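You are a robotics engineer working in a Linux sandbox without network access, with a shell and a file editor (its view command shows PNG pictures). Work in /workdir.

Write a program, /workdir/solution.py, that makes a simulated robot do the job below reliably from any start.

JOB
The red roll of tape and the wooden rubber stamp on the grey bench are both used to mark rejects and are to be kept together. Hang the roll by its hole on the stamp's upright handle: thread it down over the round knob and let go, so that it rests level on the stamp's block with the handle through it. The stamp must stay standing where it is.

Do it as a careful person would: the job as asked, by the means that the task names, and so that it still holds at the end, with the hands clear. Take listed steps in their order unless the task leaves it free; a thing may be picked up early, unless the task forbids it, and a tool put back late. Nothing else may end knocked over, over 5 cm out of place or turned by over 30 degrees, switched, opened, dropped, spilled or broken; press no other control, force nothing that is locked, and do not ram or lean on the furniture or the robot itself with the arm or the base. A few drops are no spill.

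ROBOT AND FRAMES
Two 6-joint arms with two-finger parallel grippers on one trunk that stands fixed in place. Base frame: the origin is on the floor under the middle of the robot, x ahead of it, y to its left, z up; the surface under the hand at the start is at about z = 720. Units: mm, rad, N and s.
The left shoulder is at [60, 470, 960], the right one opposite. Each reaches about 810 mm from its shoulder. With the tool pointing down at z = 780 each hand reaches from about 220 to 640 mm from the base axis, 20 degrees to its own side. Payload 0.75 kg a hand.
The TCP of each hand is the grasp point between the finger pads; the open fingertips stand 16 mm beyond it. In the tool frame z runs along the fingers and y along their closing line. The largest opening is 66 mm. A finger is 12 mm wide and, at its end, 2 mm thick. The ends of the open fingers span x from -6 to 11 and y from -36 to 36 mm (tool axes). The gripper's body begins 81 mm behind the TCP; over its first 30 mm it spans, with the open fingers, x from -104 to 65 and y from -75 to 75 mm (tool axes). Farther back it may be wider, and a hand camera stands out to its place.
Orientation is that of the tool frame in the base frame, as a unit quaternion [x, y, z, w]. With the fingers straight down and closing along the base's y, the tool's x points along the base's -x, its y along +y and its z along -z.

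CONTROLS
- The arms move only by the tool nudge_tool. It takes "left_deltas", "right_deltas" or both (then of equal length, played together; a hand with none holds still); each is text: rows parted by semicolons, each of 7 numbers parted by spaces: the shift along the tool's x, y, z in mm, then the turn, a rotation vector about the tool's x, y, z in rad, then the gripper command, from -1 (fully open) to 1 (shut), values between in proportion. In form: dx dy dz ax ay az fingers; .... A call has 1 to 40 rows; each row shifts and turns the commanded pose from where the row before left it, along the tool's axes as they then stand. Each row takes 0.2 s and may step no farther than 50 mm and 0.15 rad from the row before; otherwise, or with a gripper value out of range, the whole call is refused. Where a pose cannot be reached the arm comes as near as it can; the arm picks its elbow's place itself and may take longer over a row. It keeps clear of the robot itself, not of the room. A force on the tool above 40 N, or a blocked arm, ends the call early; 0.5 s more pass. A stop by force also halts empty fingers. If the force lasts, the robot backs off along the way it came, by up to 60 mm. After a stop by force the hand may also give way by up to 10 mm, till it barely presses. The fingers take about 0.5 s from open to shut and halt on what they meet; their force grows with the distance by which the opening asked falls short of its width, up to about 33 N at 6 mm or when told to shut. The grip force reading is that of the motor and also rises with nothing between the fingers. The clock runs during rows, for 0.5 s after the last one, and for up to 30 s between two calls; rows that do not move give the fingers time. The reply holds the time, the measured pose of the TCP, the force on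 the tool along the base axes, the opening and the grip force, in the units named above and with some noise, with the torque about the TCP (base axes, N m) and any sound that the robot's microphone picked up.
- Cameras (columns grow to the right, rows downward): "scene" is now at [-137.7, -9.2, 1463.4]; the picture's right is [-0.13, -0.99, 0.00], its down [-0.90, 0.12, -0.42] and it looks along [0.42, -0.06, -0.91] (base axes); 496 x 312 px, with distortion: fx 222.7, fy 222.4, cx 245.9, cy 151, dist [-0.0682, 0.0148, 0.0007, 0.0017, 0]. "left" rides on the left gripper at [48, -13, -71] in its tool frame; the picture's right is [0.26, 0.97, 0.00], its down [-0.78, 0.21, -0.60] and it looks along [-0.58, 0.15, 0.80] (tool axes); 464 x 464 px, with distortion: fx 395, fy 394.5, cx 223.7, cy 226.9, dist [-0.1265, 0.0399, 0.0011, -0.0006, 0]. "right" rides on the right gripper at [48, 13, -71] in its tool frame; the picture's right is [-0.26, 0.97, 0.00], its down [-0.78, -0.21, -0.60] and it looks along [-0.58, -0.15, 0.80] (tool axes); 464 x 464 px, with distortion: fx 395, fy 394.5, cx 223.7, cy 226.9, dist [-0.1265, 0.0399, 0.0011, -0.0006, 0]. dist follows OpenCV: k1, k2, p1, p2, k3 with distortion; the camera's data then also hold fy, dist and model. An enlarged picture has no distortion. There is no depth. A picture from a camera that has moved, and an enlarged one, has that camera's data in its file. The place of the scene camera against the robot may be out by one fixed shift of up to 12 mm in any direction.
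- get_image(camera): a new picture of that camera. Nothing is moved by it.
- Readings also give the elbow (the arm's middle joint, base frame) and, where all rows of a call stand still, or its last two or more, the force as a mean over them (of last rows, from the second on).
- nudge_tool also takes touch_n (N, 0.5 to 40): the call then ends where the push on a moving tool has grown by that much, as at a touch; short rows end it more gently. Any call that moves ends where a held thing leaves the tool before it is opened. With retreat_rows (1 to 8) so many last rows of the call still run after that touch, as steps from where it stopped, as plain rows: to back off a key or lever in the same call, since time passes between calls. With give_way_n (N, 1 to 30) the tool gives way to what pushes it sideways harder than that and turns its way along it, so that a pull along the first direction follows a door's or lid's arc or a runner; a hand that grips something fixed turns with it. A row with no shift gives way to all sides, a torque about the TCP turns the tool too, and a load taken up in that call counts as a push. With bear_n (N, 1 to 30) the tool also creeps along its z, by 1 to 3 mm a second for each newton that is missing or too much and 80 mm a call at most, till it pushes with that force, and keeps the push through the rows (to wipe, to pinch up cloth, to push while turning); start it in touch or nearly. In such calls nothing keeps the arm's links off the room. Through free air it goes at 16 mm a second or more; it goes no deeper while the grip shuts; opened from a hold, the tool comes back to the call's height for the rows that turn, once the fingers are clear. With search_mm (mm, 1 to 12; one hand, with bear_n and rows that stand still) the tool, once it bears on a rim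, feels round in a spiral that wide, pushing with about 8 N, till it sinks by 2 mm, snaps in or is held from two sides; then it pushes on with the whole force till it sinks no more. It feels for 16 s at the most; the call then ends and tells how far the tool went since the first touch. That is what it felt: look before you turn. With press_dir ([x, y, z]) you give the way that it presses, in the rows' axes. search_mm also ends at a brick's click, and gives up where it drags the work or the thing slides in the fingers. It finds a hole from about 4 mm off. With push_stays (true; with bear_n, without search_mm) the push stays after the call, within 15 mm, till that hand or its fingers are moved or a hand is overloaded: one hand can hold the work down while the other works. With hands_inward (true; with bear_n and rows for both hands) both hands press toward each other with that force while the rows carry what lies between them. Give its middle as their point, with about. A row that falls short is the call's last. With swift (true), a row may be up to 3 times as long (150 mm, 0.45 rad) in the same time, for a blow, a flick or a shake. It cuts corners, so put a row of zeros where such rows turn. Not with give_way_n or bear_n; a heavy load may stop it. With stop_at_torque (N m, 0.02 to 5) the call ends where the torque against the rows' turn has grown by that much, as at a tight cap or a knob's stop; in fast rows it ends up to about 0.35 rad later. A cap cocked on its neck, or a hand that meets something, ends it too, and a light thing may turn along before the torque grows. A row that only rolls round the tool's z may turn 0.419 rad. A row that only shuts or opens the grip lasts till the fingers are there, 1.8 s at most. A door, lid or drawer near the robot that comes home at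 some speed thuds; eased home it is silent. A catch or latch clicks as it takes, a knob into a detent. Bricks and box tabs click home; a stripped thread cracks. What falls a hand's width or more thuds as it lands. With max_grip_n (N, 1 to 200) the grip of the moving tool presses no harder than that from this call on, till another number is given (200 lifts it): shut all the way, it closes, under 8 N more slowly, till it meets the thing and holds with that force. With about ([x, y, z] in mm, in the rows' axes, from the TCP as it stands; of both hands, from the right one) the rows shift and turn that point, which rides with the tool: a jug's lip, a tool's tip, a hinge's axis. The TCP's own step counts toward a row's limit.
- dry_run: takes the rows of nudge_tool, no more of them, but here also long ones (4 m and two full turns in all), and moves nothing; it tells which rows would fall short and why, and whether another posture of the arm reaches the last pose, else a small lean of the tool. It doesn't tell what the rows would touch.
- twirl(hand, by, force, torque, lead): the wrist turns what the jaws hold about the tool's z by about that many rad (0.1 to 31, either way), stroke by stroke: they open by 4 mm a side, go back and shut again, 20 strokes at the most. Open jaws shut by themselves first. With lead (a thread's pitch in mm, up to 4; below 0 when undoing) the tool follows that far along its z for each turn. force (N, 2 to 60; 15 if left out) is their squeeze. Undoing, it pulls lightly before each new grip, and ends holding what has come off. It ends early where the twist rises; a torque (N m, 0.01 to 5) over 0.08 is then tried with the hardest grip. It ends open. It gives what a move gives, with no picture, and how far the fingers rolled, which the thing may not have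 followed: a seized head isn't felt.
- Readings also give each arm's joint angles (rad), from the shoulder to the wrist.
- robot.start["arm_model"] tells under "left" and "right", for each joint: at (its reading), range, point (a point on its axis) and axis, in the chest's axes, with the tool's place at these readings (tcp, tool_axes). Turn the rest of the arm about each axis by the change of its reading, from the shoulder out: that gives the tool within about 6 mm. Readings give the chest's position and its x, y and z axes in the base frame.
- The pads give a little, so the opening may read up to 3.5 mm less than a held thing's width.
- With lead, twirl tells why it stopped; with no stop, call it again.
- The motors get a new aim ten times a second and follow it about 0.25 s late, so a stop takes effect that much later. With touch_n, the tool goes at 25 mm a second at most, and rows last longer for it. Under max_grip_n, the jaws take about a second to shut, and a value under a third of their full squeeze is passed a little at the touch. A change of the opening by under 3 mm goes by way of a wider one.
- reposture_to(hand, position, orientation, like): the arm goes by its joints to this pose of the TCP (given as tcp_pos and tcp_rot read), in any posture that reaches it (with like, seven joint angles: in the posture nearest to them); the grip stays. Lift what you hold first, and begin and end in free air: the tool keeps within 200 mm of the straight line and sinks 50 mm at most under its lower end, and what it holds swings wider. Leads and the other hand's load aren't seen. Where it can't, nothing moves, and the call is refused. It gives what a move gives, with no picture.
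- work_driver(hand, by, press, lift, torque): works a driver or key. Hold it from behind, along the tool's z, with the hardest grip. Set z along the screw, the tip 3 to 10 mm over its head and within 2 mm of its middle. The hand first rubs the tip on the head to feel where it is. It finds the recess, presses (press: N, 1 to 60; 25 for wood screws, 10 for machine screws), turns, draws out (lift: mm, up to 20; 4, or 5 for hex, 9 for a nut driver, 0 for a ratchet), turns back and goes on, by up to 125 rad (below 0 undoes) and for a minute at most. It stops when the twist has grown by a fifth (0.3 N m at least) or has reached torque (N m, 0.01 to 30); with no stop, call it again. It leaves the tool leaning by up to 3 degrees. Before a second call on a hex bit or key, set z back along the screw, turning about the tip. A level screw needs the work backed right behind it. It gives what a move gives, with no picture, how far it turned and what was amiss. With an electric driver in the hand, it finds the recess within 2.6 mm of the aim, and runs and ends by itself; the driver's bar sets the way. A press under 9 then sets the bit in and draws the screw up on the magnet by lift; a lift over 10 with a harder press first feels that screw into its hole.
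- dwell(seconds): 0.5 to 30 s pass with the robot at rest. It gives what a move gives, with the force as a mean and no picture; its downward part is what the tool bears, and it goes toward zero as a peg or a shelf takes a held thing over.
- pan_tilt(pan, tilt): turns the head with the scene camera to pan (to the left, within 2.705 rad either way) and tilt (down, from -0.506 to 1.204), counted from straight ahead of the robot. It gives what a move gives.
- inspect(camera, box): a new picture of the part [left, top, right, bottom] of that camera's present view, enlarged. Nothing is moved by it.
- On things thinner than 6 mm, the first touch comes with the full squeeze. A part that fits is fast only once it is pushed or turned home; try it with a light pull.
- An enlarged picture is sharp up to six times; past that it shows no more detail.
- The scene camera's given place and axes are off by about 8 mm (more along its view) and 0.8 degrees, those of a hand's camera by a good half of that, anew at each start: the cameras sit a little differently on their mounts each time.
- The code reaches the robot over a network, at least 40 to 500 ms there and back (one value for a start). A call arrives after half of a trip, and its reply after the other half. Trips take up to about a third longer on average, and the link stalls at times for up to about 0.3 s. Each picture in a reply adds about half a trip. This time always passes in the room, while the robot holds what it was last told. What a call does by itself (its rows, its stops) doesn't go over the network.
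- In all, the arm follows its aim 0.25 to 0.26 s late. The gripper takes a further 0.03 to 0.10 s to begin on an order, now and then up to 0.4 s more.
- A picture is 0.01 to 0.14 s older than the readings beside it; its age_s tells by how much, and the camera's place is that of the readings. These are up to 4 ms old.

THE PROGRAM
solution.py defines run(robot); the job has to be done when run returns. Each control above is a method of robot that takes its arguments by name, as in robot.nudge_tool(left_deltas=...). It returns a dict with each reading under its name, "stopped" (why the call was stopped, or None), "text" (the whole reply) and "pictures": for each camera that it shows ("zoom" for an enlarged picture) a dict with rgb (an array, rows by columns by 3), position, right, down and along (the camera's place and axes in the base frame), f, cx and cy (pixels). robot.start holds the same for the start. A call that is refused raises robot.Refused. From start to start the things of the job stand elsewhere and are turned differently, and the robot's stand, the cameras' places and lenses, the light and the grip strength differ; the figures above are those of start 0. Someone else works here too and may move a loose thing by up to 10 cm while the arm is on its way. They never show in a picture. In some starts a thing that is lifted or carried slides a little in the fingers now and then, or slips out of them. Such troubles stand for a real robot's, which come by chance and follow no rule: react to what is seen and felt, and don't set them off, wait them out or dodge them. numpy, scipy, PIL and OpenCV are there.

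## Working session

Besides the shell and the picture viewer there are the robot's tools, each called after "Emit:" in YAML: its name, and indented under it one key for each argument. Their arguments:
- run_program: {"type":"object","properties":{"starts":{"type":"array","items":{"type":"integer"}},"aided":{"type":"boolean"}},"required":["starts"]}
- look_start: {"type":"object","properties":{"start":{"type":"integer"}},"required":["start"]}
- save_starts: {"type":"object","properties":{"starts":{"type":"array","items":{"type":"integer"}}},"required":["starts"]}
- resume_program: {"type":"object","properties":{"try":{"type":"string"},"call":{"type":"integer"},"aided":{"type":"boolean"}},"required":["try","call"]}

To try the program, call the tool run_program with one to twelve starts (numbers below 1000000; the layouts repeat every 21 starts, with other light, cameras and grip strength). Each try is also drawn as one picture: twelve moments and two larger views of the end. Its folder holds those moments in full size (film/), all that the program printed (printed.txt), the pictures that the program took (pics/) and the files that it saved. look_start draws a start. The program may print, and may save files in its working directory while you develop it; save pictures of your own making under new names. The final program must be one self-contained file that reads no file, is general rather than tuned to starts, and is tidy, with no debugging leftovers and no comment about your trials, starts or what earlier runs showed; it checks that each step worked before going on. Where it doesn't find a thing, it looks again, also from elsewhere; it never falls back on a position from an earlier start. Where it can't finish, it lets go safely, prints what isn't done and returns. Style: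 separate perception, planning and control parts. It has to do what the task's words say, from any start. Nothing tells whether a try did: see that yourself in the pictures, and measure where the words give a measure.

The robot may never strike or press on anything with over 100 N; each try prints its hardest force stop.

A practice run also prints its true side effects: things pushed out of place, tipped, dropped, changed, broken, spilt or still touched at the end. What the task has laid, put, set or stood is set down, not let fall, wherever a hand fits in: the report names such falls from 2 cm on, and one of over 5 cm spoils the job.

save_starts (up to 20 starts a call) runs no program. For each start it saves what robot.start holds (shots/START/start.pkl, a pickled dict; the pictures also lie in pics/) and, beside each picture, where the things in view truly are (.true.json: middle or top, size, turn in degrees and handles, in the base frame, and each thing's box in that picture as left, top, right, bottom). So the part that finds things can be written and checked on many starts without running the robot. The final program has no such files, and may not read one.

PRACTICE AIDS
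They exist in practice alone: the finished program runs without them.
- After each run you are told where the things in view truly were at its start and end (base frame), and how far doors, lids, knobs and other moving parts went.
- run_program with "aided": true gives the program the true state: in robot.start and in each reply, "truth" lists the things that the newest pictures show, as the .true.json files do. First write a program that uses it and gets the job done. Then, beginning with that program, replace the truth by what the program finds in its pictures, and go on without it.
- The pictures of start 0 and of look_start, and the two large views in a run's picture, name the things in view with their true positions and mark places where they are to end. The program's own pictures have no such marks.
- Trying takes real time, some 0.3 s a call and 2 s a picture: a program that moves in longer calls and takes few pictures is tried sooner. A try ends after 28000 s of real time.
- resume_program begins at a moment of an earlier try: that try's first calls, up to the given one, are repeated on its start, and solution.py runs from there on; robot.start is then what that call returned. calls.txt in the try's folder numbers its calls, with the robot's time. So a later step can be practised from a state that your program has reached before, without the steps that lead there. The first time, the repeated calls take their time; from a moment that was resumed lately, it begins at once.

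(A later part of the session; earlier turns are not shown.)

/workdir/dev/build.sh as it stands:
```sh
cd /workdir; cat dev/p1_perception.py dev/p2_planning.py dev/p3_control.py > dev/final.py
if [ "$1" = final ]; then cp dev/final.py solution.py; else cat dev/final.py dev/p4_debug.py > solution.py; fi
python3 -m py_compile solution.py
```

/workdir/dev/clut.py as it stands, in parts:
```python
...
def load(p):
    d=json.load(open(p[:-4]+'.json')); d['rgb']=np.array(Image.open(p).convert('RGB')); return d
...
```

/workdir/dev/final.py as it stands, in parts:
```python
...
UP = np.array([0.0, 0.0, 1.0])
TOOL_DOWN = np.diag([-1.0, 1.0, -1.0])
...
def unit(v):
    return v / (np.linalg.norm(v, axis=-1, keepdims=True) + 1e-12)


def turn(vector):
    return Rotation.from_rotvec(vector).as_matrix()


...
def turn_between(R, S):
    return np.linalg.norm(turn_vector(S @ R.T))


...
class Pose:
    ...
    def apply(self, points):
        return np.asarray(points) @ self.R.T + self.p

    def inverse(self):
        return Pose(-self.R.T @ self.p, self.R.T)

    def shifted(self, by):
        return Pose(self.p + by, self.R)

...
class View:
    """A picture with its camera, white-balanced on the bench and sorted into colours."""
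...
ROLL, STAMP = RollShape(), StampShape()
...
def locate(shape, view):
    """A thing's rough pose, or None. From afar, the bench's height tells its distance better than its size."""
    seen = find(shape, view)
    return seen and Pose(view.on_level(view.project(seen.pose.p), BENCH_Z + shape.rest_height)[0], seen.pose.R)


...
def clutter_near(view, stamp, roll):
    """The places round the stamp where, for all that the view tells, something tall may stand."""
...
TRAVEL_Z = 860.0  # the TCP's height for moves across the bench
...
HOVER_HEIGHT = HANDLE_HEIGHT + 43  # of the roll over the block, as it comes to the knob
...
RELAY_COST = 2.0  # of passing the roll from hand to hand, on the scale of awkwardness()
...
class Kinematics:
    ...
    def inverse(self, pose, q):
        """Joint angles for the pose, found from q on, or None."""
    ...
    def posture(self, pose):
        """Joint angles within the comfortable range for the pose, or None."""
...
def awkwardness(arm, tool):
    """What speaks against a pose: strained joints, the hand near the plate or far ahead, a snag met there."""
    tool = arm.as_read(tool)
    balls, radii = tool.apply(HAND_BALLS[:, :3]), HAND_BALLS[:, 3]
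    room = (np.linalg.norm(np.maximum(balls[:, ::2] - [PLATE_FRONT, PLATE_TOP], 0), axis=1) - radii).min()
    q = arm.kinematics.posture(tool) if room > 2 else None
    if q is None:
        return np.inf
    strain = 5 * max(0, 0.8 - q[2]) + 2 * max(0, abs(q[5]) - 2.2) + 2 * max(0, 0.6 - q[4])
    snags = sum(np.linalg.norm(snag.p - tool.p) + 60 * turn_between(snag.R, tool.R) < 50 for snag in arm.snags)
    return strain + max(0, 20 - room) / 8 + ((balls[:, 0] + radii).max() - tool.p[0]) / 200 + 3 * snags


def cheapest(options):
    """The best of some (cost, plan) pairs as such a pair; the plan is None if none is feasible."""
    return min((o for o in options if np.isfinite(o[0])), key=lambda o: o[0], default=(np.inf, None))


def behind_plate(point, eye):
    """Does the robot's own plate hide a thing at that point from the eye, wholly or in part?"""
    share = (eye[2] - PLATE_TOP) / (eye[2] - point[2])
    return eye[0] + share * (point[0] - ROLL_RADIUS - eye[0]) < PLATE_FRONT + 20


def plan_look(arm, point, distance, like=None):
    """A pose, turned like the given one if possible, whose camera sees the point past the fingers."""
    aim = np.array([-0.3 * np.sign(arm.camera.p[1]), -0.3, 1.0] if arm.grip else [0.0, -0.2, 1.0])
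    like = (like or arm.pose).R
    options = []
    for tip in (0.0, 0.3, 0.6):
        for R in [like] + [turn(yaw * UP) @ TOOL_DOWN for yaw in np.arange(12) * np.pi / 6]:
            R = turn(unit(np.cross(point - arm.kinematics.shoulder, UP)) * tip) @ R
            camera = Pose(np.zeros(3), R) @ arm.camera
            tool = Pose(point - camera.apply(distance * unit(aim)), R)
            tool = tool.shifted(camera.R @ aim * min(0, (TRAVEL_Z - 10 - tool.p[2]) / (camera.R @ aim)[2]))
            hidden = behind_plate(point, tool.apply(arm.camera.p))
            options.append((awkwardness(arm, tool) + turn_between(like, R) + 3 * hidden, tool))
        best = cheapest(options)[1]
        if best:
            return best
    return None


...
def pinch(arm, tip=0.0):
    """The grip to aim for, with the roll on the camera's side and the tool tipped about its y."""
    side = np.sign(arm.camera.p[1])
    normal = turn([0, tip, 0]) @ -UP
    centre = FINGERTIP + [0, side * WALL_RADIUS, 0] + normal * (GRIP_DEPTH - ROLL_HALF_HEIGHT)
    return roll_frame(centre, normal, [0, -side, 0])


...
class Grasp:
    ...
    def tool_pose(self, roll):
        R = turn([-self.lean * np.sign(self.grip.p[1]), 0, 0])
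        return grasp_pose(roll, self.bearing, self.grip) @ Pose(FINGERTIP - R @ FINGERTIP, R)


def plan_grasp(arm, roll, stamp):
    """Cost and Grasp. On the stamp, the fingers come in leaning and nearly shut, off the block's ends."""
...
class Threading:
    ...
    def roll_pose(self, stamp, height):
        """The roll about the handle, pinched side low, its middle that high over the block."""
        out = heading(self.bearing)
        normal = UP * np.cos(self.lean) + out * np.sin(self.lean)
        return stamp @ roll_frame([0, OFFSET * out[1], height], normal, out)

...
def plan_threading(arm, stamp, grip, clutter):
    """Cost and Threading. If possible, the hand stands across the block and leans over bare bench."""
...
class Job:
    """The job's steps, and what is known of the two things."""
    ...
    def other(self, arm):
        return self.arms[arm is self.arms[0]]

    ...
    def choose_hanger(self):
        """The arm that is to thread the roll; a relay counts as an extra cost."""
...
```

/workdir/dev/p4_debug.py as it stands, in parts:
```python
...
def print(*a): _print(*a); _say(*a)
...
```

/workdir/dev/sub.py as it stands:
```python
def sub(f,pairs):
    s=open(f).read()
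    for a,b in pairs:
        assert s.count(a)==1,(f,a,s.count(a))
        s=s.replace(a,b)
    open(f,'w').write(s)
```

View /workdir/pics/t.png

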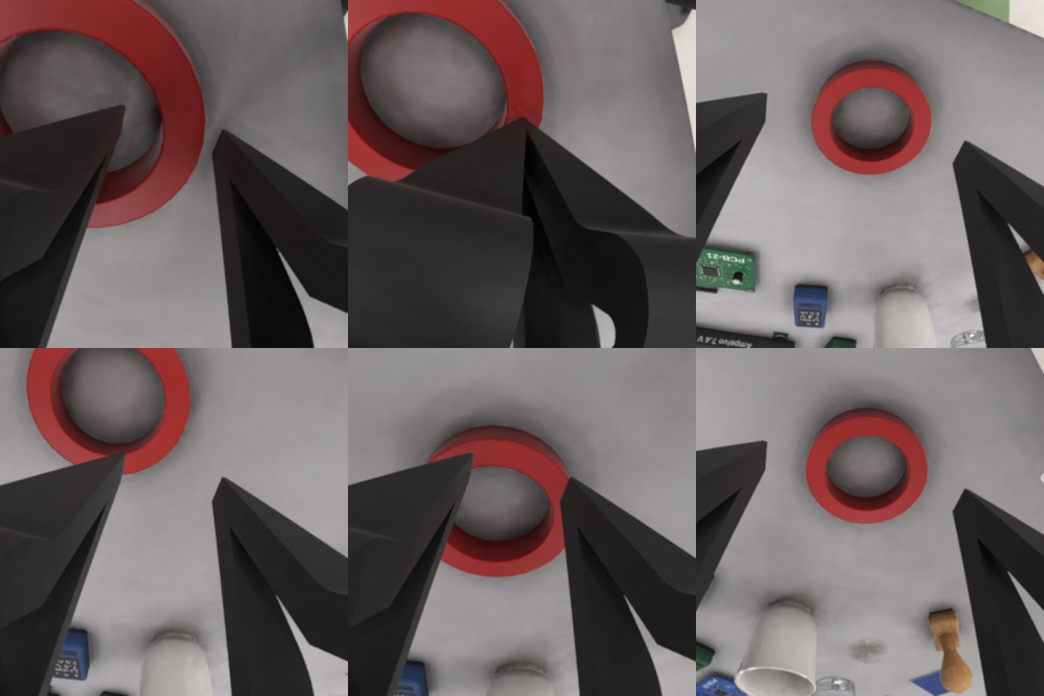

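```bash
cd /workdir; cat > dev/test_plan3.py <<'E'
import sys,json,glob,pickle; sys.path.insert(0,'dev')
from final import *
from clut import load
from multiprocessing import Pool
class R: pass
def el(a,t): 
    q=a.kinematics.posture(t); return np.nan if q is None else q[2]
def one(d):
    i=int(d.split('start')[1])%21
    r=R(); r.start=pickle.load(open(f'shots/{i}/start.pkl','rb'))
    v=View(load(sorted(glob.glob(d+'/pics/*zoom*.png'))[0])); roll,st=locate(ROLL,v),locate(STAMP,v)
    j=Job(r); j.roll,j.stamp,j.clutter=roll,st,clutter_near(v,st,roll)
    h=j.choose_hanger(); o=j.other(h)
    direct,by=(plan_grasp(a,roll,st)[0] for a in (h,o))
    rel=direct>max(RELAY_COST,by); p=o if rel else h
    g=plan_grasp(p,roll,st)[1]; t=g.tool_pose(roll)
    lk=plan_look(p,roll.p,185,t)
    out=f'{i:2} {h.side:5} {"relay" if rel else "     "} direct {direct:4.1f} grasp el {el(p,t):.2f} look {el(p,lk):.2f}/{np.degrees(turn_between(lk.R,t.R)):3.0f} |'
    h.grip=pinch(h); c,w=plan_threading(h,st,h.grip,j.clutter); t=w.roll_pose(st,12)@h.grip.inverse(); t2=w.roll_pose(st,HOVER_HEIGHT)@h.grip.inverse()
    lk=plan_look(h,st.apply(STAMP.middle),185,t); h.grip=None
    h.read=t2; l2=plan_look(h,st.apply(STAMP.middle),170)
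    out+=f' thread {c:.1f} {np.degrees(w.bearing):3.0f}/{np.degrees(w.lean):.0f} el {min(el(h,t),el(h,t2)):.2f} look {el(h,lk):.2f}/{np.degrees(turn_between(lk.R,t.R)):3.0f} check {el(h,l2):.2f}/{np.degrees(turn_between(l2.R,t.R)):3.0f}'
    return out
if __name__=='__main__':
    for o in Pool(4).map(one,sorted(glob.glob('runs/04[89]_*'),key=lambda s:int(s.split('start')[1])%21)): print(o)
E
OMP_NUM_THREADS=1 python3 dev/test_plan3.py | tee /tmp/plan_a.txt
```

```text
 0 right       direct  0.7 grasp el 2.20 look 1.98/  0 | thread 0.8 270/20 el 1.52 look 1.18/  0 check 1.47/  0
 1 right       direct  0.5 grasp el 1.94 look 1.63/  0 | thread 0.6  90/20 el 0.89 look 1.02/  0 check 1.16/  0
 2 right       direct  0.5 grasp el 1.54 look 1.14/  0 | thread 0.5 270/20 el 0.94 look 1.19/ 17 check 0.82/  0
 3 left  relay direct  inf grasp el 1.95 look 1.64/  0 | thread 0.6  90/20 el 1.79 look 1.89/  0 check 1.95/  0
 4 right       direct  0.5 grasp el 2.04 look 1.80/  0 | thread 0.5 270/20 el 0.90 look 1.15/ 17 check 0.78/  0
 5 left  relay direct  4.9 grasp el 1.91 look 2.03/ 58 | thread 0.5  90/20 el 1.02 look 1.35/  0 check 1.20/  0
 6 left        direct  0.6 grasp el 0.99 look 0.74/ 55 | thread 0.6  90/20 el 1.68 look 1.79/  0 check 1.84/  0
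 7 right       direct  0.6 grasp el 2.07 look 1.78/  0 | thread 0.7  90/20 el 1.40 look 1.05/  0 check 1.41/  0
 8 left  relay direct  inf grasp el 2.15 look 2.29/ 36 | thread 1.7  90/20 el 2.09 look 1.85/  0 check 1.96/  0
 9 left  relay direct  inf grasp el 1.97 look 1.68/  0 | thread 0.8  90/20 el 1.80 look 1.51/  0 check 1.71/  0
10 right       direct  0.6 grasp el 2.09 look 1.79/  0 | thread 0.6  90/20 el 0.91 look 0.81/  0 check 1.14/  0
11 left  relay direct  4.5 grasp el 1.86 look 1.54/  0 | thread 0.7 270/20 el 1.72 look 1.54/  0 check 1.80/  0
12 right       direct  1.0 grasp el 2.13 look 2.31/  0 | thread 0.8  90/20 el 1.65 look 1.33/  0 check 1.54/  0
13 left  relay direct  inf grasp el 1.19 look 0.87/ 37 | thread 1.0  90/20 el 1.78 look 1.51/  0 check 1.78/  0
14 right       direct  0.5 grasp el 2.01 look 1.70/  0 | thread 0.7 270/20 el 1.06 look 1.06/  0 check 1.28/  0
15 left        direct  0.6 grasp el 1.04 look 0.92/ 75 | thread 0.6 270/20 el 1.00 look 1.34/  0 check 1.13/  0
16 right       direct  0.5 grasp el 1.73 look 1.39/  0 | thread 0.5 270/20 el 0.84 look 1.12/ 17 check 0.59/  0
17 left  relay direct  inf grasp el 1.63 look 1.35/  0 | thread 0.6 270/20 el 1.37 look 1.49/  0 check 1.55/  0
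18 left        direct  0.6 grasp el 1.10 look 0.85/ 47 | thread 1.4 270/20 el 1.18 look 0.92/  0 check 0.92/  0
19 right       direct  0.5 grasp el 1.66 look 1.28/  0 | thread 0.6 270/20 el 0.96 look 1.22/ 17 check 0.95/  0
20 right       direct  0.8 grasp el 2.24 look 2.02/  0 | thread 1.5 285/20 el 0.97 look 1.26/ 17 check 0.67/  0
```

```bash
cd /workdir; PYTHONPATH=dev python3 - <<'E'
from sub import sub
sub('dev/p2_planning.py',[
("""    options = []
    for tip in (0.0, 0.3, 0.6):
        for R in [like] + [turn(yaw * UP) @ TOOL_DOWN for yaw in np.arange(12) * np.pi / 6]:
            R = turn(unit(np.cross(point - arm.kinematics.shoulder, UP)) * tip) @ R
            camera = Pose(np.zeros(3), R) @ arm.camera
            tool = Pose(point - camera.apply(distance * unit(aim)), R)
            tool = tool.shifted(camera.R @ aim * min(0, (TRAVEL_Z - 10 - tool.p[2]) / (camera.R @ aim)[2]))
            hidden = behind_plate(point, tool.apply(arm.camera.p))
            options.append((awkwardness(arm, tool) + turn_between(like, R) + 3 * hidden, tool))
        best = cheapest(options)[1]
        if best:
            return best
    return None
""","""    turns = [like] + [turn(yaw * UP) @ TOOL_DOWN for yaw in np.arange(12) * np.pi / 6]
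    options = []
    for tip, R in product((0.0, 0.3, 0.6), turns):
        R = turn(unit(np.cross(point - arm.kinematics.shoulder, UP)) * tip) @ R
        camera = Pose(np.zeros(3), R) @ arm.camera
        tool = Pose(point - camera.apply(distance * unit(aim)), R)
        tool = tool.shifted(camera.R @ aim * min(0, (TRAVEL_Z - 10 - tool.p[2]) / (camera.R @ aim)[2]))
        hidden = behind_plate(point, tool.apply(arm.camera.p))
        options.append((awkwardness(arm, tool) + turn_between(like, R) + tip + 3 * hidden, tool))
    return cheapest(options)[1]
"""),
("""    strain = 5 * max(0, 0.8 - q[2]) + 2 * max(0, abs(q[5]) - 2.2) + 2 * max(0, 0.6 - q[4])
""","""    stretch = 10 * max(0, 0.85 - q[2])  # a straight elbow's friction reads as a force that stops the arm
    strain = stretch + 2 * max(0, abs(q[5]) - 2.2) + 2 * max(0, 0.6 - q[4])
"""),
])
E
cat dev/p1_perception.py dev/p2_planning.py dev/p3_control.py > dev/final.py; OMP_NUM_THREADS=1 python3 dev/test_plan3.py > /tmp/plan_b.txt; diff /tmp/plan_a.txt /tmp/plan_b.txt | grep '^[<>]' | sort -k2,2n -s
```

```text
<  6 left        direct  0.6 grasp el 0.99 look 0.74/ 55 | thread 0.6  90/20 el 1.68 look 1.79/  0 check 1.84/  0
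>  6 left        direct  0.6 grasp el 0.99 look 1.22/ 17 | thread 0.6  90/20 el 1.68 look 1.79/  0 check 1.84/  0
< 13 left  relay direct  inf grasp el 1.19 look 0.87/ 37 | thread 1.0  90/20 el 1.78 look 1.51/  0 check 1.78/  0
> 13 left  relay direct  inf grasp el 1.19 look 1.37/ 17 | thread 1.0  90/20 el 1.78 look 1.51/  0 check 1.78/  0
< 15 left        direct  0.6 grasp el 1.04 look 0.92/ 75 | thread 0.6 270/20 el 1.00 look 1.34/  0 check 1.13/  0
> 15 left        direct  0.6 grasp el 1.04 look 1.26/ 17 | thread 0.6 270/20 el 1.00 look 1.34/  0 check 1.13/  0
< 16 right       direct  0.5 grasp el 1.73 look 1.39/  0 | thread 0.5 270/20 el 0.84 look 1.12/ 17 check 0.59/  0
> 16 right       direct  0.5 grasp el 1.73 look 1.39/  0 | thread 0.5 270/20 el 0.84 look 1.12/ 17 check 1.35/ 17
< 18 left        direct  0.6 grasp el 1.10 look 0.85/ 47 | thread 1.4 270/20 el 1.18 look 0.92/  0 check 0.92/  0
> 18 left        direct  0.6 grasp el 1.10 look 1.33/ 17 | thread 1.4 270/20 el 1.18 look 0.92/  0 check 1.15/ 26
< 20 right       direct  0.8 grasp el 2.24 look 2.02/  0 | thread 1.5 285/20 el 0.97 look 1.26/ 17 check 0.67/  0
> 20 right       direct  0.8 grasp el 2.24 look 2.02/  0 | thread 1.5 285/20 el 0.97 look 1.26/ 17 check 0.85/ 29
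```

```bash
cd /workdir; sh dev/build.sh; cat dev/brief.py | head -30
```

```text
import sys,glob,re
for pat in sys.argv[1:]:
  for d in sorted(glob.glob(f'runs/{pat}*'),key=lambda s:int(s.split('start')[1])):
    L=open(d+'/dbg.txt').read().splitlines(); print('==',d)
    rel=[l for l in L if 'REL' in l]
    for i,l in enumerate(L):
        if 'Setback' in l or 'Not done' in l or 'RESULT' in l or 'Error' in l: print('  ',l[:150])
    if rel:
        print('   n',len(rel),'last',re.search(r'REL.*lean \S+',rel[-1]).group(0),'grip',re.search(r'grip (.*) Troll',rel[-1]).group(1))
        print('   path',' '.join(re.search(r'REL (\[.*?\])',l).group(1).replace('  ',' ') for l in rel))
```

Emit:
run_program:
  starts: [6,13,15,16,18,209]
  aided: true

```text
start 6: the program ran to its end; ended at 156 s after 106 calls; force stops 0; side effects: none; picture: runs/050_start6/film.png
truly, at the start (base frame, mm): roll of marking tape middle [387.0, -22.0, 729.0], turned -63.0 degrees; rubber stamp middle [288.0, 145.0, 759.0], turned -73.0 degrees; lid middle [621.0, 260.0, 930.0], turned -70.0 degrees; water bottle middle [621.0, 260.0, 826.0], turned -70.0 degrees; small white cup middle [521.0, 100.0, 759.0], turned -90.0 degrees; aluminium plate middle [511.0, 370.0, 721.0], turned -96.0 degrees; circuit board middle [521.0, -120.0, 729.0], turned -86.0 degrees; test button middle [492.0, -290.0, 772.0], slid to -0.0 (shut 0.0, open 4.0); battery pack middle [561.0, 0.0, 731.0], turned -80.0 degrees; aluminium plate middle [611.0, 390.0, 721.0], turned -82.0 degrees; inspect button middle [550.0, 520.0, 787.0], slid to -0.0 (shut 0.0, open 4.0); flash button middle [492.0, -340.0, 772.0], slid to -0.0 (shut 0.0, open 4.0); hex key middle [596.0, -160.0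, 722.0], turned -85.0 degrees; reset button middle [630.0, 495.0, 787.0], slid to -0.0 (shut 0.0, open 4.0); battery pack middle [691.0, 65.0, 731.0], turned -95.0 degrees; circuit board middle [761.0, 150.0, 729.0], turned 3.0 degrees
truly, at the end (base frame, mm): roll of marking tape middle [288.0, 144.0, 746.0], turned 176.0 degrees; rubber stamp middle [287.0, 145.0, 759.0], turned -71.0 degrees; flash button middle [492.0, -340.0, 772.0], slid to -0.0 (shut 0.0, open 4.0); test button middle [492.0, -290.0, 772.0], slid to -0.0 (shut 0.0, open 4.0); tester lid clamp middle [571.0, -468.0, 817.0], turned to 90.0 degrees (shut 0.0, open 90.0); lid middle [621.0, 260.0, 930.0], turned -70.0 degrees; aluminium plate middle [511.0, 370.0, 721.0], turned -96.0 degrees; tester lid middle [628.0, -370.0, 800.0], turned to -0.0 degrees (shut 0.0, open 100.0); water bottle middle [621.0, 260.0, 826.0], turned -70.0 degrees; sprung pin bed middle [630.0, -370.0, 768.0], slid to -0.0 (shut 0.0, open 1.0); reset button middle [630.0, 495.0, 787.0], slid to -0.0 (shut 0.0, open 4.0); aluminium plate middle [611.0, 390.0, 721.0], turned -82.0 degrees; small white cup middle [521.0, 100.0, 759.0], turned -90.0 degrees; circuit board middle [521.0, -120.0, 729.0], turned -86.0 degrees; hex key middle [596.0, -160.0, 722.0], turned -85.0 degrees; main switch middle [550.0, 700.0, 791.0], turned to 0.0 degrees (shut 0.0, open 90.0)
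truly, parts that move: test button slides from 0 (shut) to 4 (open) mm: -0 at the start, -0 to -0 on the way, -0 at the end; inspect button slides from 0 (shut) to 4 (open) mm: -0 at the start, -0 to -0 on the way, -0 at the end; flash button slides from 0 (shut) to 4 (open) mm: -0 at the start, -0 to -0 on the way, -0 at the end; reset button slides from 0 (shut) to 4 (open) mm: -0 at the start, -0 to -0 on the way, -0 at the end; engrave button slides from 0 (shut) to 4 (open) mm: -0 at the start, -0 to -0 on the way, -0 at the end; main switch turns from 0 (shut) to 90 (open) degrees: 0 at the start, 0 to 0 on the way, 0 at the end; tester lid clamp turns from 0 (shut) to 90 (open) degrees: 90 at the start, 90 to 90 on the way, 90 at the end; tester lid turns from 0 (shut) to 100 (open) degrees: -0 at the start, -0 to -0 on the way, -0 at the end
Setback: the roll has moved.
Done: the roll rests level on the stamp's block, with the handle through it.

start 13: the program ran to its end; ended at 83 s after 57 calls; force stops 0; side effects: none; picture: runs/050_start13/film.png
truly, at the start (base frame, mm): roll of marking tape middle [461.0, -80.0, 729.0], turned 158.0 degrees; rubber stamp middle [414.0, 83.0, 759.0], turned 24.0 degrees; small white cup middle [668.0, 100.0, 759.0], turned -90.0 degrees; test button middle [642.0, -290.0, 772.0], slid to -0.0 (shut 0.0, open 4.0)
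truly, at the end (base frame, mm): roll of marking tape middle [415.0, 83.0, 746.0], turned -144.0 degrees; rubber stamp middle [414.0, 83.0, 759.0], turned 24.0 degrees; flash button middle [642.0, -340.0, 772.0], slid to -0.0 (shut 0.0, open 4.0); test button middle [642.0, -290.0, 772.0], slid to -0.0 (shut 0.0, open 4.0); aluminium plate middle [658.0, 370.0, 721.0], turned -96.0 degrees; tester lid clamp middle [721.0, -468.0, 817.0], turned to 90.0 degrees (shut 0.0, open 90.0)
truly, parts that move: test button slides from 0 (shut) to 4 (open) mm: -0 at the start, -0 to -0 on the way, -0 at the end; flash button slides from 0 (shut) to 4 (open) mm: -0 at the start, -0 to -0 on the way, -0 at the end; tester lid clamp turns from 0 (shut) to 90 (open) degrees: 90 at the start, 90 to 90 on the way, 90 at the end; inspect button slides from 0 (shut) to 4 (open) mm: -0 at the start, -0 to -0 on the way, -0 at the end; tester lid turns from 0 (shut) to 100 (open) degrees: -0 at the start, -0 to -0 on the way, -0 at the end; sprung pin bed slides from 0 (shut) to 1 (open) mm: -0 at the start, -0 to -0 on the way, -0 at the end
Done: the roll rests level on the stamp's block, with the handle through it.

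start 15: the program ran to its end; ended at 126 s after 104 calls; force stops 0; side effects: none; picture: runs/050_start15/film.png
truly, at the start (base frame, mm): roll of marking tape middle [287.0, -55.0, 729.0], turned -22.0 degrees; rubber stamp middle [397.0, 187.0, 759.0], turned 63.0 degrees; lid middle [603.0, 210.0, 930.0], turned -70.0 degrees; small white cup middle [503.0, 50.0, 759.0], turned -90.0 degrees; water bottle middle [603.0, 210.0, 826.0], turned -70.0 degrees; battery pack middle [543.0, -50.0, 731.0], turned -80.0 degrees; circuit board middle [503.0, -170.0, 729.0], turned -86.0 degrees; aluminium plate middle [493.0, 320.0, 721.0], turned -96.0 degrees; hex key middle [578.0, -210.0, 722.0], turned -85.0 degrees; aluminium plate middle [593.0, 340.0, 721.0], turned -82.0 degrees; test button middle [542.0, -340.0, 772.0], slid to -0.0 (shut 0.0, open 4.0); inspect button middle [600.0, 470.0, 787.0], slid to -0.0 (shut 0.0, open 4.0); battery pack middle [673.0, 15.0, 731.0], turned -95.0 degrees; flash button middle [542.0, -390.0, 772.0], slid to -0.0 (shut 0.0, open 4.0)
truly, at the end (base frame, mm): roll of marking tape middle [398.0, 188.0, 746.0], turned 142.0 degrees; rubber stamp middle [397.0, 188.0, 759.0], turned 64.0 degrees; flash button middle [542.0, -390.0, 772.0], slid to -0.0 (shut 0.0, open 4.0); test button middle [542.0, -340.0, 772.0], slid to -0.0 (shut 0.0, open 4.0); aluminium plate middle [493.0, 320.0, 721.0], turned -96.0 degrees; lid middle [603.0, 210.0, 930.0], turned -70.0 degrees; inspect button middle [600.0, 470.0, 787.0], slid to -0.0 (shut 0.0, open 4.0); water bottle middle [603.0, 210.0, 826.0], turned -70.0 degrees; tester lid clamp middle [621.0, -518.0, 817.0], turned to 90.0 degrees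 (shut 0.0, open 90.0); circuit board middle [503.0, -170.0, 729.0], turned -86.0 degrees; aluminium plate middle [593.0, 340.0, 721.0], turned -82.0 degrees; hex key middle [578.0, -210.0, 722.0], turned -85.0 degrees; tester lid middle [678.0, -420.0, 800.0], turned to -0.0 degrees (shut 0.0, open 100.0); reset button middle [680.0, 445.0, 787.0], slid to -0.0 (shut 0.0, open 4.0); sprung pin bed middle [680.0, -420.0, 768.0], slid to -0.0 (shut 0.0, open 1.0); small white cup middle [503.0, 50.0, 759.0], turned -90.0 degrees
truly, parts that move: test button slides from 0 (shut) to 4 (open) mm: -0 at the start, -0 to -0 on the way, -0 at the end; inspect button slides from 0 (shut) to 4 (open) mm: -0 at the start, -0 to -0 on the way, -0 at the end; flash button slides from 0 (shut) to 4 (open) mm: -0 at the start, -0 to -0 on the way, -0 at the end; engrave button slides from 0 (shut) to 4 (open) mm: -0 at the start, -0 to -0 on the way, -0 at the end; reset button slides from 0 (shut) to 4 (open) mm: -0 at the start, -0 to -0 on the way, -0 at the end; main switch turns from 0 (shut) to 90 (open) degrees: 0 at the start, 0 to 0 on the way, 0 at the end; tester lid turns from 0 (shut) to 100 (open) degrees: -0 at the start, -0 to -0 on the way, -0 at the end; sprung pin bed slides from 0 (shut) to 1 (open) mm: -0 at the start, -0 to -0 on the way, -0 at the end
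Setback: the left hand does not come to its place.
Done: the roll rests level on the stamp's block, with the handle through it.

start 16: the program ran to its end; ended at 89 s after 53 calls; force stops 0; side effects: none; picture: runs/050_start16/film.png
truly, at the start (base frame, mm): roll of marking tape middle [334.0, -87.0, 729.0], turned 16.0 degrees; rubber stamp middle [350.0, 140.0, 759.0], turned -36.0 degrees; lid middle [669.0, 210.0, 930.0], turned -70.0 degrees; small white cup middle [569.0, 50.0, 759.0], turned -90.0 degrees; water bottle middle [669.0, 210.0, 826.0], turned -70.0 degrees; aluminium plate middle [559.0, 320.0, 721.0], turned -96.0 degrees; inspect button middle [600.0, 470.0, 787.0], slid to -0.0 (shut 0.0, open 4.0)
truly, at the end (base frame, mm): roll of marking tape middle [348.0, 136.0, 746.0], turned 46.0 degrees; rubber stamp middle [350.0, 140.0, 759.0], turned -36.0 degrees; flash button middle [542.0, -390.0, 772.0], slid to -0.0 (shut 0.0, open 4.0); test button middle [542.0, -340.0, 772.0], slid to -0.0 (shut 0.0, open 4.0); inspect button middle [600.0, 470.0, 787.0], slid to -0.0 (shut 0.0, open 4.0); aluminium plate middle [559.0, 320.0, 721.0], turned -96.0 degrees; tester lid clamp middle [621.0, -518.0, 817.0], turned to 90.0 degrees (shut 0.0, open 90.0); engrave button middle [600.0, 550.0, 787.0], slid to -0.0 (shut 0.0, open 4.0); lid middle [669.0, 210.0, 930.0], turned -70.0 degrees; tester lid middle [678.0, -420.0, 800.0], turned to -0.0 degrees (shut 0.0, open 100.0); circuit board middle [569.0, -170.0, 729.0], turned -86.0 degrees; reset button middle [680.0, 445.0, 787.0], slid to -0.0 (shut 0.0, open 4.0); water bottle middle [669.0, 210.0, 826.0], turned -70.0 degrees; sprung pin bed middle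 [680.0, -420.0, 768.0], slid to -0.0 (shut 0.0, open 1.0); aluminium plate middle [659.0, 340.0, 721.0], turned -82.0 degrees; hex key middle [644.0, -210.0, 722.0], turned -85.0 degrees
truly, parts that move: inspect button slides from 0 (shut) to 4 (open) mm: -0 at the start, -0 to -0 on the way, -0 at the end; engrave button slides from 0 (shut) to 4 (open) mm: -0 at the start, -0 to -0 on the way, -0 at the end; reset button slides from 0 (shut) to 4 (open) mm: -0 at the start, -0 to -0 on the way, -0 at the end; main switch turns from 0 (shut) to 90 (open) degrees: 0 at the start, 0 to 0 on the way, 0 at the end; flash button slides from 0 (shut) to 4 (open) mm: -0 at the start, -0 to -0 on the way, -0 at the end; test button slides from 0 (shut) to 4 (open) mm: -0 at the start, -0 to -0 on the way, -0 at the end; tester lid clamp turns from 0 (shut) to 90 (open) degrees: 90 at the start, 90 to 90 on the way, 90 at the end; tester lid turns from 0 (shut) to 100 (open) degrees: -0 at the start, -0 to -0 on the way, -0 at the end
Done: the roll rests level on the stamp's block, with the handle through it.

start 18: the program ran to its end; ended at 78 s after 59 calls; force stops 0; side effects: none; picture: runs/050_start18/film.png
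truly, at the start (base frame, mm): roll of marking tape middle [299.0, -46.0, 729.0], turned 136.0 degrees; rubber stamp middle [436.0, 6.0, 759.0], turned -93.0 degrees; small white cup middle [480.0, 100.0, 759.0], turned -90.0 degrees; test button middle [542.0, -290.0, 772.0], slid to -0.0 (shut 0.0, open 4.0); lid middle [580.0, 260.0, 930.0], turned -70.0 degrees; flash button middle [542.0, -340.0, 772.0], slid to -0.0 (shut 0.0, open 4.0); circuit board middle [480.0, -120.0, 729.0], turned -86.0 degrees; battery pack middle [520.0, 0.0, 731.0], turned -80.0 degrees; water bottle middle [580.0, 260.0, 826.0], turned -70.0 degrees; hex key middle [555.0, -160.0, 722.0], turned -85.0 degrees; tester lid clamp middle [621.0, -468.0, 817.0], turned to 90.0 degrees (shut 0.0, open 90.0); tester lid middle [678.0, -370.0, 800.0], turned to -0.0 degrees (shut 0.0, open 100.0); aluminium plate middle [470.0, 370.0, 721.0], turned -96.0 degrees; sprung pin bed middle [680.0, -370.0, 768.0], slid to -0.0 (shut 0.0, open 1.0); battery pack middle [650.0, 65.0, 731.0], turned -95.0 degrees
truly, at the end (base frame, mm): roll of marking tape middle [435.0, 9.0, 746.0], turned 176.0 degrees; rubber stamp middle [436.0, 6.0, 759.0], turned -93.0 degrees; lid middle [580.0, 260.0, 930.0], turned -70.0 degrees; aluminium plate middle [470.0, 370.0, 721.0], turned -96.0 degrees; flash button middle [542.0, -340.0, 772.0], slid to -0.0 (shut 0.0, open 4.0); test button middle [542.0, -290.0, 772.0], slid to -0.0 (shut 0.0, open 4.0); water bottle middle [580.0, 260.0, 826.0], turned -70.0 degrees; tester lid clamp middle [621.0, -468.0, 817.0], turned to 90.0 degrees (shut 0.0, open 90.0); aluminium plate middle [570.0, 390.0, 721.0], turned -82.0 degrees; circuit board middle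 [480.0, -120.0, 729.0], turned -86.0 degrees; small white cup middle [480.0, 100.0, 759.0], turned -90.0 degrees; tester lid middle [678.0, -370.0, 800.0], turned to -0.0 degrees (shut 0.0, open 100.0); hex key middle [555.0, -160.0, 722.0], turned -85.0 degrees; engrave button middle [600.0, 600.0, 787.0], slid to -0.0 (shut 0.0, open 4.0); sprung pin bed middle [680.0, -370.0, 768.0], slid to -0.0 (shut 0.0, open 1.0); reset button middle [680.0, 495.0, 787.0], slid to -0.0 (shut 0.0, open 4.0)
truly, parts that move: test button slides from 0 (shut) to 4 (open) mm: -0 at the start, -0 to -0 on the way, -0 at the end; flash button slides from 0 (shut) to 4 (open) mm: -0 at the start, -0 to -0 on the way, -0 at the end; tester lid clamp turns from 0 (shut) to 90 (open) degrees: 90 at the start, 90 to 90 on the way, 90 at the end; tester lid turns from 0 (shut) to 100 (open) degrees: -0 at the start, -0 to -0 on the way, -0 at the end; sprung pin bed slides from 0 (shut) to 1 (open) mm: -0 at the start, -0 to -0 on the way, -0 at the end; engrave button slides from 0 (shut) to 4 (open) mm: -0 at the start, -0 to -0 on the way, -0 at the end; reset button slides from 0 (shut) to 4 (open) mm: -0 at the start, -0 to -0 on the way, -0 at the end
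Done: the roll rests level on the stamp's block, with the handle through it.

start 209: the program ran to its end; ended at 76 s after 59 calls; force stops 0; side effects: none; picture: runs/050_start209/film.png
truly, at the start (base frame, mm): roll of marking tape middle [295.0, -200.0, 729.0], turned -67.0 degrees; rubber stamp middle [416.0, 88.0, 759.0], turned -73.0 degrees; test button middle [542.0, -340.0, 772.0], slid to -0.0 (shut 0.0, open 4.0); flash button middle [542.0, -390.0, 772.0], slid to -0.0 (shut 0.0, open 4.0); tester lid clamp middle [621.0, -518.0, 817.0], turned to 90.0 degrees (shut 0.0, open 90.0); circuit board middle [493.0, -170.0, 729.0], turned -86.0 degrees; tester lid middle [678.0, -420.0, 800.0], turned to -0.0 degrees (shut 0.0, open 100.0); hex key middle [568.0, -210.0, 722.0], turned -85.0 degrees; lid middle [593.0, 210.0, 930.0], turned -70.0 degrees; sprung pin bed middle [680.0, -420.0, 768.0], slid to -0.0 (shut 0.0, open 1.0); small white cup middle [493.0, 50.0, 759.0], turned -90.0 degrees; battery pack middle [533.0, -50.0, 731.0], turned -80.0 degrees; water bottle middle [593.0, 210.0, 826.0], turned -70.0 degrees
truly, at the end (base frame, mm): roll of marking tape middle [412.0, 86.0, 746.0], turned -91.0 degrees; rubber stamp middle [416.0, 88.0, 759.0], turned -73.0 degrees; flash button middle [542.0, -390.0, 772.0], slid to -0.0 (shut 0.0, open 4.0); test button middle [542.0, -340.0, 772.0], slid to -0.0 (shut 0.0, open 4.0); aluminium plate middle [483.0, 320.0, 721.0], turned -96.0 degrees; lid middle [593.0, 210.0, 930.0], turned -70.0 degrees; inspect button middle [600.0, 470.0, 787.0], slid to -0.0 (shut 0.0, open 4.0); water bottle middle [593.0, 210.0, 826.0], turned -70.0 degrees; tester lid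 clamp middle [621.0, -518.0, 817.0], turned to 90.0 degrees (shut 0.0, open 90.0); circuit board middle [493.0, -170.0, 729.0], turned -86.0 degrees; aluminium plate middle [583.0, 340.0, 721.0], turned -82.0 degrees; engrave button middle [600.0, 550.0, 787.0], slid to -0.0 (shut 0.0, open 4.0); hex key middle [568.0, -210.0, 722.0], turned -85.0 degrees; tester lid middle [678.0, -420.0, 800.0], turned to -0.0 degrees (shut 0.0, open 100.0); reset button middle [680.0, 445.0, 787.0], slid to -0.0 (shut 0.0, open 4.0); sprung pin bed middle [680.0, -420.0, 768.0], slid to -0.0 (shut 0.0, open 1.0)
truly, parts that move: test button slides from 0 (shut) to 4 (open) mm: -0 at the start, -0 to -0 on the way, -0 at the end; flash button slides from 0 (shut) to 4 (open) mm: -0 at the start, -0 to -0 on the way, -0 at the end; tester lid clamp turns from 0 (shut) to 90 (open) degrees: 90 at the start, 90 to 90 on the way, 90 at the end; tester lid turns from 0 (shut) to 100 (open) degrees: -0 at the start, -0 to -0 on the way, -0 at the end; sprung pin bed slides from 0 (shut) to 1 (open) mm: -0 at the start, -0 to -0 on the way, -0 at the end; inspect button slides from 0 (shut) to 4 (open) mm: -0 at the start, -0 to -0 on the way, -0 at the end; engrave button slides from 0 (shut) to 4 (open) mm: -0 at the start, -0 to -0 on the way, -0 at the end; reset button slides from 0 (shut) to 4 (open) mm: -0 at the start, -0 to -0 on the way, -0 at the end
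Done: the roll rests level on the stamp's block, with the handle through it.
```

```bash
cd /workdir; python3 dev/brief.py 050; grep -n "move\|Setback\|find\|fingers" runs/050_start15/dbg.txt | cut -c1-185 | sed -n 6,62p
```

```text
== runs/050_start6
   [18 30s] Setback: the roll has moved.
   [105 151s] RESULT [-3.9  0.6  6. ] 2.8 T rel[1.3 0.6 9. ] tilt 0 st[287.0, 145.0, 759.0] 0
   n 8 last REL [ 0.5  1.9 18.2] err [-0.1 -0.   0.2] lean 20.3 grip [  3.  -33.5   8.5] [0.4 0.2] w 11.9
   path [ -0.1  4.2 105.8] [ 4.  6.8 93.4] [-0.5 1.8 78.8] [-1.2 2.3 63. ] [ 0.5 4.6 51.9] [ 0.4 3.4 40.9] [ 2.3 2.9 27.5] [ 0.5 1.9 18.2]
== runs/050_start13
   [56 78s] RESULT [ 0.  -0.2  6.6] 2.9 T rel[ 0.9 -0.4  9. ] tilt 0 st[414.0, 83.0, 759.0] 0
   n 8 last REL [-0.9  2.7 20.8] err [-0.5 -0.3  0.8] lean 19.9 grip [ 3.6 33.8 11. ] [0.1 0. ] w 12.4
   path [ -1.1  2.9 104.8] [-2.6 2.8 91.9] [-0.9 2.5 80. ] [ 0.5 2.1 62.5] [-0.8 0.6 56.4] [-1.3 1.6 43. ] [-1.3 2. 33.8] [-0.9 2.7 20.8]
== runs/050_start15
   [66 77s] Setback: the left hand does not come to its place.
   [103 117s] RESULT [-1.8  0.8  5.8] 3.1 T rel[ 0.4 -0.9  9. ] tilt 0 st[397.0, 188.0, 759.0] 0
   n 32 last REL [-2.4 -0.  21.4] err [-0.1 -0.2 -0.6] lean 20.2 grip [  2.7 -33.3   9.3] [2.8 0.9] w 11.5
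   path [ -3.5  0.8 104.1] [-2.3 3.1 93.9] [-2.6 0.8 79.5] [-2.7 1.7 65. ] [-2.6 3.3 52.7] [-2.  3.2 40.7] [-2.  1.7 28.5] [-2.1 3.2 18.1] [-2.3 2.1 37.4] [-2.  2. 33.3] [-2.5 -0. 18.4] [-3.  1.6 33.8] [-2.6 0.8 31.5] [-2.4 1.3 18.1] [-1.7 4.3 37.6] [-1.1 2.8 32.9] [-1.7 0.4 18.3] [-3.3 -0.1 33.9] [-1.5 4. 31.4] [-2.1 0.5 18.2] [-2.1 0.6 18.2] [ -3.1  0.5 105.4] [-1.2 1.6 92.6] [-0.6 1.8 79.6] [-0.8 1. 65.2] [-0.7 0.2 53.4] [-1.8 3.4 43.9] [-0.9 1.5 32.2] [-4.7 0.9 22.6] [-2.6 0.4 40.3] [-2.8 1.4 36.2] [-2.4 -0. 21.4]
== runs/050_start16
   [52 84s] RESULT [ 1.2 -3.6  7. ] 2.2 T rel[ 0.7 -4.4  9. ] tilt 0 st[350.0, 140.0, 759.0] 0
   n 8 last REL [ 0.7  3.  19.4] err [0.2 0.2 0.4] lean 28.5 grip [ 3.4 33.3 14.2] [-0.8 -0.2] w 10.9
   path [ 0.7  0.2 102.4] [-0.4 1.9 92.5] [ 0.  1.3 79.4] [-0.2 3.1 63.3] [ 0.6 3.4 52.4] [ 0.7 0.8 42.3] [ 1.5 -1. 34.8] [ 0.7 3. 19.4]
== runs/050_start18
   [58 74s] RESULT [2.6 1.2 6.9] 1.7 T rel[-2.9 -1.2  9. ] tilt 0 st[436.0, 6.0, 759.0] 0
   n 8 last REL [ 1.   3.4 16.6] err [0.1 1.4 0.6] lean 19.9 grip [  3.  -33.5  11.8] [0.8 0.1] w 12.2
   path [ 0.4  3.8 106. ] [-0.8 4. 92.3] [-0.3 5.1 80.1] [ 1.3 2.4 66.4] [ 2.  1.6 53.6] [ 2.7 5.7 35.8] [ 2.1 3.8 28. ] [ 1.  3.4 16.6]
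== runs/050_start209
   [58 72s] RESULT [ 0.8 -3.6  6.6] 1.2 T rel[ 0.7 -4.4  9. ] tilt 0 st[416.0, 88.0, 759.0] 0
   n 11 last REL [-0.9  2.9 16.4] err [-1.6 -2.4 -2.6] lean 19.7 grip [ 2.9 33.3 12.3] [-0.5 -0.1] w 11.1
   path [ 0.3  2.9 103.1] [ 0.8 0.7 94.6] [-1.3 3.6 79. ] [-1.3 3.2 61.4] [ 2.2 2.4 53. ] [ 2.  2.3 44.2] [ 0.3 2.7 30.2] [-0.9 2.6 20.1] [ 1.  1.7 38.7] [ 0.7 0.5 38.5] [-0.9 2.9 16.4]
6:[5 7s] find stamp [397.7 182.1 730.3] ax[0.6 0.2] m0.96 o0.91 s0.93 sd5.6/0.7
7:[6 15s] move left [253.2 -62.5 850. ] err [ 1.9  2.8 -9.7] b [  3 -13  -2   9   2   3] T 
8:[7 15s] find roll [287.2 -63.4 731. ] ax[-0.7  1.5] m0.90 o0.96 s0.99 sd0.3/0.5
9:[9 19s] move left [263.8 -34.2 860. ] err [-2.8 -1.6  0.3] b [ -3 -13   0   7   1  -1] T 
10:[10 20s] move left [263.8 -34.2 811.6] err [1.5 0.7 1.7] b [  1 -11   2   5  -4   3] T [([287.0, -55.0, 729.0], 0), ([397.0, 187.0, 759.0], 0)]
12:[12 22s] move left [261.4 -34.9 785.2] err [1.3 0.9 0.1] b [ 4 -9 -2  7 -1  5] T [([287.0, -55.0, 729.0], 0), ([397.0, 187.0, 759.0], 0)]
14:[14 24s] move left [261.8 -34.5 765.9] err [ 0.9  0.5 -0.1] b [ 6 -9 -2  3 -2  7] T [([287.0, -55.0, 729.0], 0), ([397.0, 187.0, 759.0], 0)]
16:[16 26s] move left [262.1 -34.6 751.9] err [-2.2  2.5 -2. ] b [  3 -11  -5   9 -10   1] T [([287.0, -55.0, 729.0], 0), ([397.0, 187.0, 759.0], 0)]
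18:[18 27s] move left [262.  -34.7 740.1] err [-1.6  2.1 -1.9] b [  0 -12 -10  13 -13  -4] T [([287.0, -55.0, 729.0], 0), ([397.0, 187.0, 759.0], 0)]
20:[21 31s] move left [261.  -34.1 758.2] err [ 1.  -2.  -2.8] b [  1 -20  -5   7  -2   0] T [([287.0, -56.0, 746.0], 1), ([397.0, 187.0, 759.0], 0)]
24:[23 34s] move left [262.8 -37.  860. ] err [-0.2 -0.4  1.7] b [  1 -17  -5   9  -2  -1] T 
25:[24 40s] move left [380.8 188.4 868.1] err [ 1.8 -3.9  4.8] b [-2 -7  0  5  6 -6] T 
26:[25 40s] find stamp [395.1 184.1 735.5] ax[0.3 0.3] m0.99 o0.97 s0.98 sd0.5/0.2
27:[26 43s] move left [426.3 163.8 848.4] err [-1.9  0.  -0.8] b [-2 -9 -2 -3  1 -6] T 
28:[27 44s] move left [426.3 163.8 836.4] err [-0.3  1.5 -0.8] b [ -2 -13   2  -2  -7  -2] T 
33:[29 46s] move left [425.3 166.2 823. ] err [ 1.4 -0.5  2. ] b [ -2 -11   6   2  -9  -4] T 
38:[31 48s] move left [425.2 166.1 810.8] err [-0.5  1.  -0.6] b [ -2 -11   2   3  -8  -1] T [([397.0, 189.0, 814.0], 21), ([397.0, 187.0, 759.0], 0)]
43:[33 49s] move left [425.5 166.3 794.8] err [0.3 0.5 1.1] b [ 0 -8  1  1 -8  3] T [([398.0, 188.0, 800.0], 21), ([397.0, 187.0, 759.0], 0)]
48:[35 51s] move left [425.8 166.7 783.4] err [ 1.2 -0.3  0.3] b [ 0 -6  0  1 -2  5] T [([399.0, 188.0, 788.0], 21), ([397.0, 187.0, 759.0], 0)]
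54:[37 53s] move left [425.8 166.7 771.6] err [ 1.4 -0.9  0.4] b [ 1 -7  5  1 -1  0] T [([399.0, 187.0, 776.0], 21), ([397.0, 187.0, 759.0], 0)]
59:[39 54s] move left [425.8 166.7 759.8] err [-0.2  0.2 -0.3] b [  0 -10   7   2  -5   0] T [([397.0, 188.0, 764.0], 21), ([397.0, 187.0, 759.0], 0)]
64:[41 56s] move left [425.8 166.7 748. ] err [ 1.2 -0.6  1.2] b [ 0 -7  9  2 -3 -1] T [([399.0, 187.0, 753.0], 21), ([397.0, 187.0, 759.0], 0)]
69:[43 58s] move left [425.8 166.7 771.6] err [ 0.2 -0.2 -3.2] b [  0 -14  11   0   3  -1] T [([398.0, 188.0, 773.0], 21), ([397.0, 187.0, 759.0], 0)]
74:[45 60s] move left [425.8 166.7 759.8] err [-0.1 -0.1  4.8] b [-1 -3  6  0 -1 -2] T [([398.0, 188.0, 768.0], 21), ([397.0, 187.0, 759.0], 0)]
79:[47 62s] move left [425.7 166.7 748. ] err [-1.2  1.4  1.2] b [-1  2  0  0 -5 -4] T [([396.0, 189.0, 754.0], 21), ([397.0, 187.0, 759.0], 0)]
84:[49 63s] move left [425.7 166.7 771.6] err [ 0.1  0.7 -6.7] b [ -1 -10  -1   2   7   1] T [([398.0, 189.0, 769.0], 21), ([397.0, 187.0, 759.0], 0)]
89:[51 65s] move left [425.7 166.7 759.8] err [-0.4  1.   2.1] b [-1 -9  2  4 -5 -1] T [([397.0, 189.0, 767.0], 21), ([397.0, 187.0, 759.0], 0)]
94:[53 66s] move left [425.7 166.7 748. ] err [-0.2  0.5  1.2] b [-1 -7  1  5 -9 -2] T [([397.0, 188.0, 753.0], 21), ([397.0, 187.0, 759.0], 0)]
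99:[55 68s] move left [425.7 166.7 771.7] err [ 2.3 -1.6 -2.5] b [  0 -14   9   3   0  -2] T [([399.0, 186.0, 773.0], 20), ([397.0, 187.0, 759.0], 0)]
104:[57 70s] move left [425.7 166.7 759.8] err [ 0.8 -1.2  4.4] b [ 1 -5  8 -2 -2  0] T [([398.0, 187.0, 768.0], 21), ([397.0, 187.0, 759.0], 0)]
109:[59 72s] move left [425.7 166.7 748. ] err [-1.2  0.6  1.1] b [ 2 -2  5 -5 -7  0] T [([396.0, 189.0, 754.0], 21), ([397.0, 187.0, 759.0], 0)]
114:[61 74s] move left [425.7 166.7 771.7] err [-1.1  1.8 -7.1] b [  1 -17   6  -1  -4   3] T [([396.0, 190.0, 769.0], 22), ([397.0, 187.0, 759.0], 0)]
119:[63 75s] move left [425.7 166.7 759.8] err [ 1.6 -1.5  3.3] b [ 1 -9  5 -1  1  2] T [([399.0, 186.0, 767.0], 20), ([397.0, 187.0, 759.0], 0)]
124:[65 77s] move left [425.7 166.7 748. ] err [-1.   0.7  1. ] b [ 0 -7  4 -1 -5  1] T [([397.0, 189.0, 753.0], 21), ([397.0, 187.0, 759.0], 0)]
129:[66 77s] Setback: the left hand does not come to its place.
133:[68 80s] move left [425.  169.5 860. ] err [-2.  -1.2 -4.6] b [  1 -15   1  -5  -1   3] T 
134:[69 82s] move left [387.5 201.1 865.4] err [ 1.1 -0.1  3.6] b [  1 -13  11  -1 -14  -5] T 
135:[70 82s] find stamp [393.5 186.  735.5] ax[ 0.7 -0.3] m0.96 o0.98 s0.98 sd0.6/0.2
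136:[71 84s] move left [411.9 153.2 848.5] err [-0.1  0.8 -1.6] b [ 1 -6 -7  2  5  3] T 
137:[72 86s] move left [411.9 153.2 836.5] err [-0.1  0.1  0.8] b [ 1 -9 -1  4 -4  2] T 
142:[74 88s] move left [414.3 154.2 825.6] err [-1.3 -2.1  0.3] b [  1 -11   5   2  -9   1] T 
147:[76 89s] move left [414.7 154.5 813.4] err [-1.4 -2.5 -0.7] b [  1 -14   8   2  -9  -1] T [([398.0, 186.0, 817.0], 21), ([397.0, 187.0, 759.0], 0)]
152:[78 91s] move left [414.3 154.4 797. ] err [-2.  -1.8  1.1] b [ 1 -8  1 -1 -3  2] T [([398.0, 186.0, 803.0], 21), ([397.0, 187.0, 759.0], 0)]
158:[80 93s] move left [414.3 154.4 786.4] err [-2.5 -1.2 -0.7] b [  1 -12   5  -2 -12   6] T [([397.0, 187.0, 791.0], 22), ([397.0, 187.0, 759.0], 0)]
164:[82 95s] move left [414.3 154.4 775.9] err [ 0.2 -3.3  0.9] b [  1 -12   4  -1  -9   0] T [([400.0, 185.0, 781.0], 21), ([397.0, 187.0, 759.0], 0)]
169:[84 96s] move left [414.3 154.4 765.3] err [-1.1 -2.   0.3] b [ 1 -9  0 -1 -2  2] T [([398.0, 186.0, 770.0], 21), ([397.0, 187.0, 759.0], 0)]
174:[86 98s] move left [413.7 153.9 755.8] err [1.5 0.7 0.6] b [  5 -11   6  -3  -8   3] T [([401.0, 189.0, 760.0], 20), ([397.0, 187.0, 759.0], 0)]
179:[88 100s] move left [413.7 153.9 776.9] err [-0.3  0.2 -3.2] b [  3 -16   3   0  -1   1] T [([399.0, 188.0, 778.0], 20), ([397.0, 187.0, 759.0], 0)]
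184:[90 101s] move left [413.7 153.9 766.3] err [ 0.1 -0.8  3.9] b [ 1 -7  2  1 -4 -2] T [([400.0, 187.0, 774.0], 20), ([397.0, 187.0, 759.0], 0)]
189:[92 103s] move left [413.7 153.9 755.8] err [-1.2  0.2 -1. ] b [-1 -8 -1  3 -4 -1] T [([399.0, 188.0, 759.0], 20), ([397.0, 187.0, 759.0], 0)]
194:[96 107s] move left [413.9 152.3 760.2] err [ 1.2 -0.5 -0.8] b [  0 -11   2   3   0  -2] T [([398.0, 188.0, 746.0], 0), ([397.0, 188.0, 759.0], 0)]
195:[97 108s] move left [414.3 151.2 767.1] err [ 0.3  1.2 -1. ] b [  2 -10  -2   4   4   0] T [([398.0, 188.0, 746.0], 0), ([397.0, 188.0, 759.0], 0)]
196:[98 110s] move left [415.4 148.6 783.9] err [ 0.1  1.  -1.2] b [  3 -13  -2   6   3  -3] T [([398.0, 188.0, 746.0], 0), ([397.0, 188.0, 759.0], 0)]
197:[99 112s] move left [417.2 144.  813.5] err [-0.8 -0.2  0.4] b [  1 -14   1   7  -2  -7] T [([398.0, 188.0, 746.0], 0), ([397.0, 188.0, 759.0], 0)]
198:[100 114s] move left [416.4 143.8 860. ] err [-0.1 -0.1  0.3] b [  1 -14   1   7  -3  -5] T 
199:[102 117s] move left [431.7 177.4 850. ] err [-0.7 -1.9  1.8] b [ 0 -8 -1  0  1 -4] T 
204:[104 126s] move left [330. 376. 990.] err [0.  1.  4.3] b [ 8  6 -1 -7  1 12] T 
```

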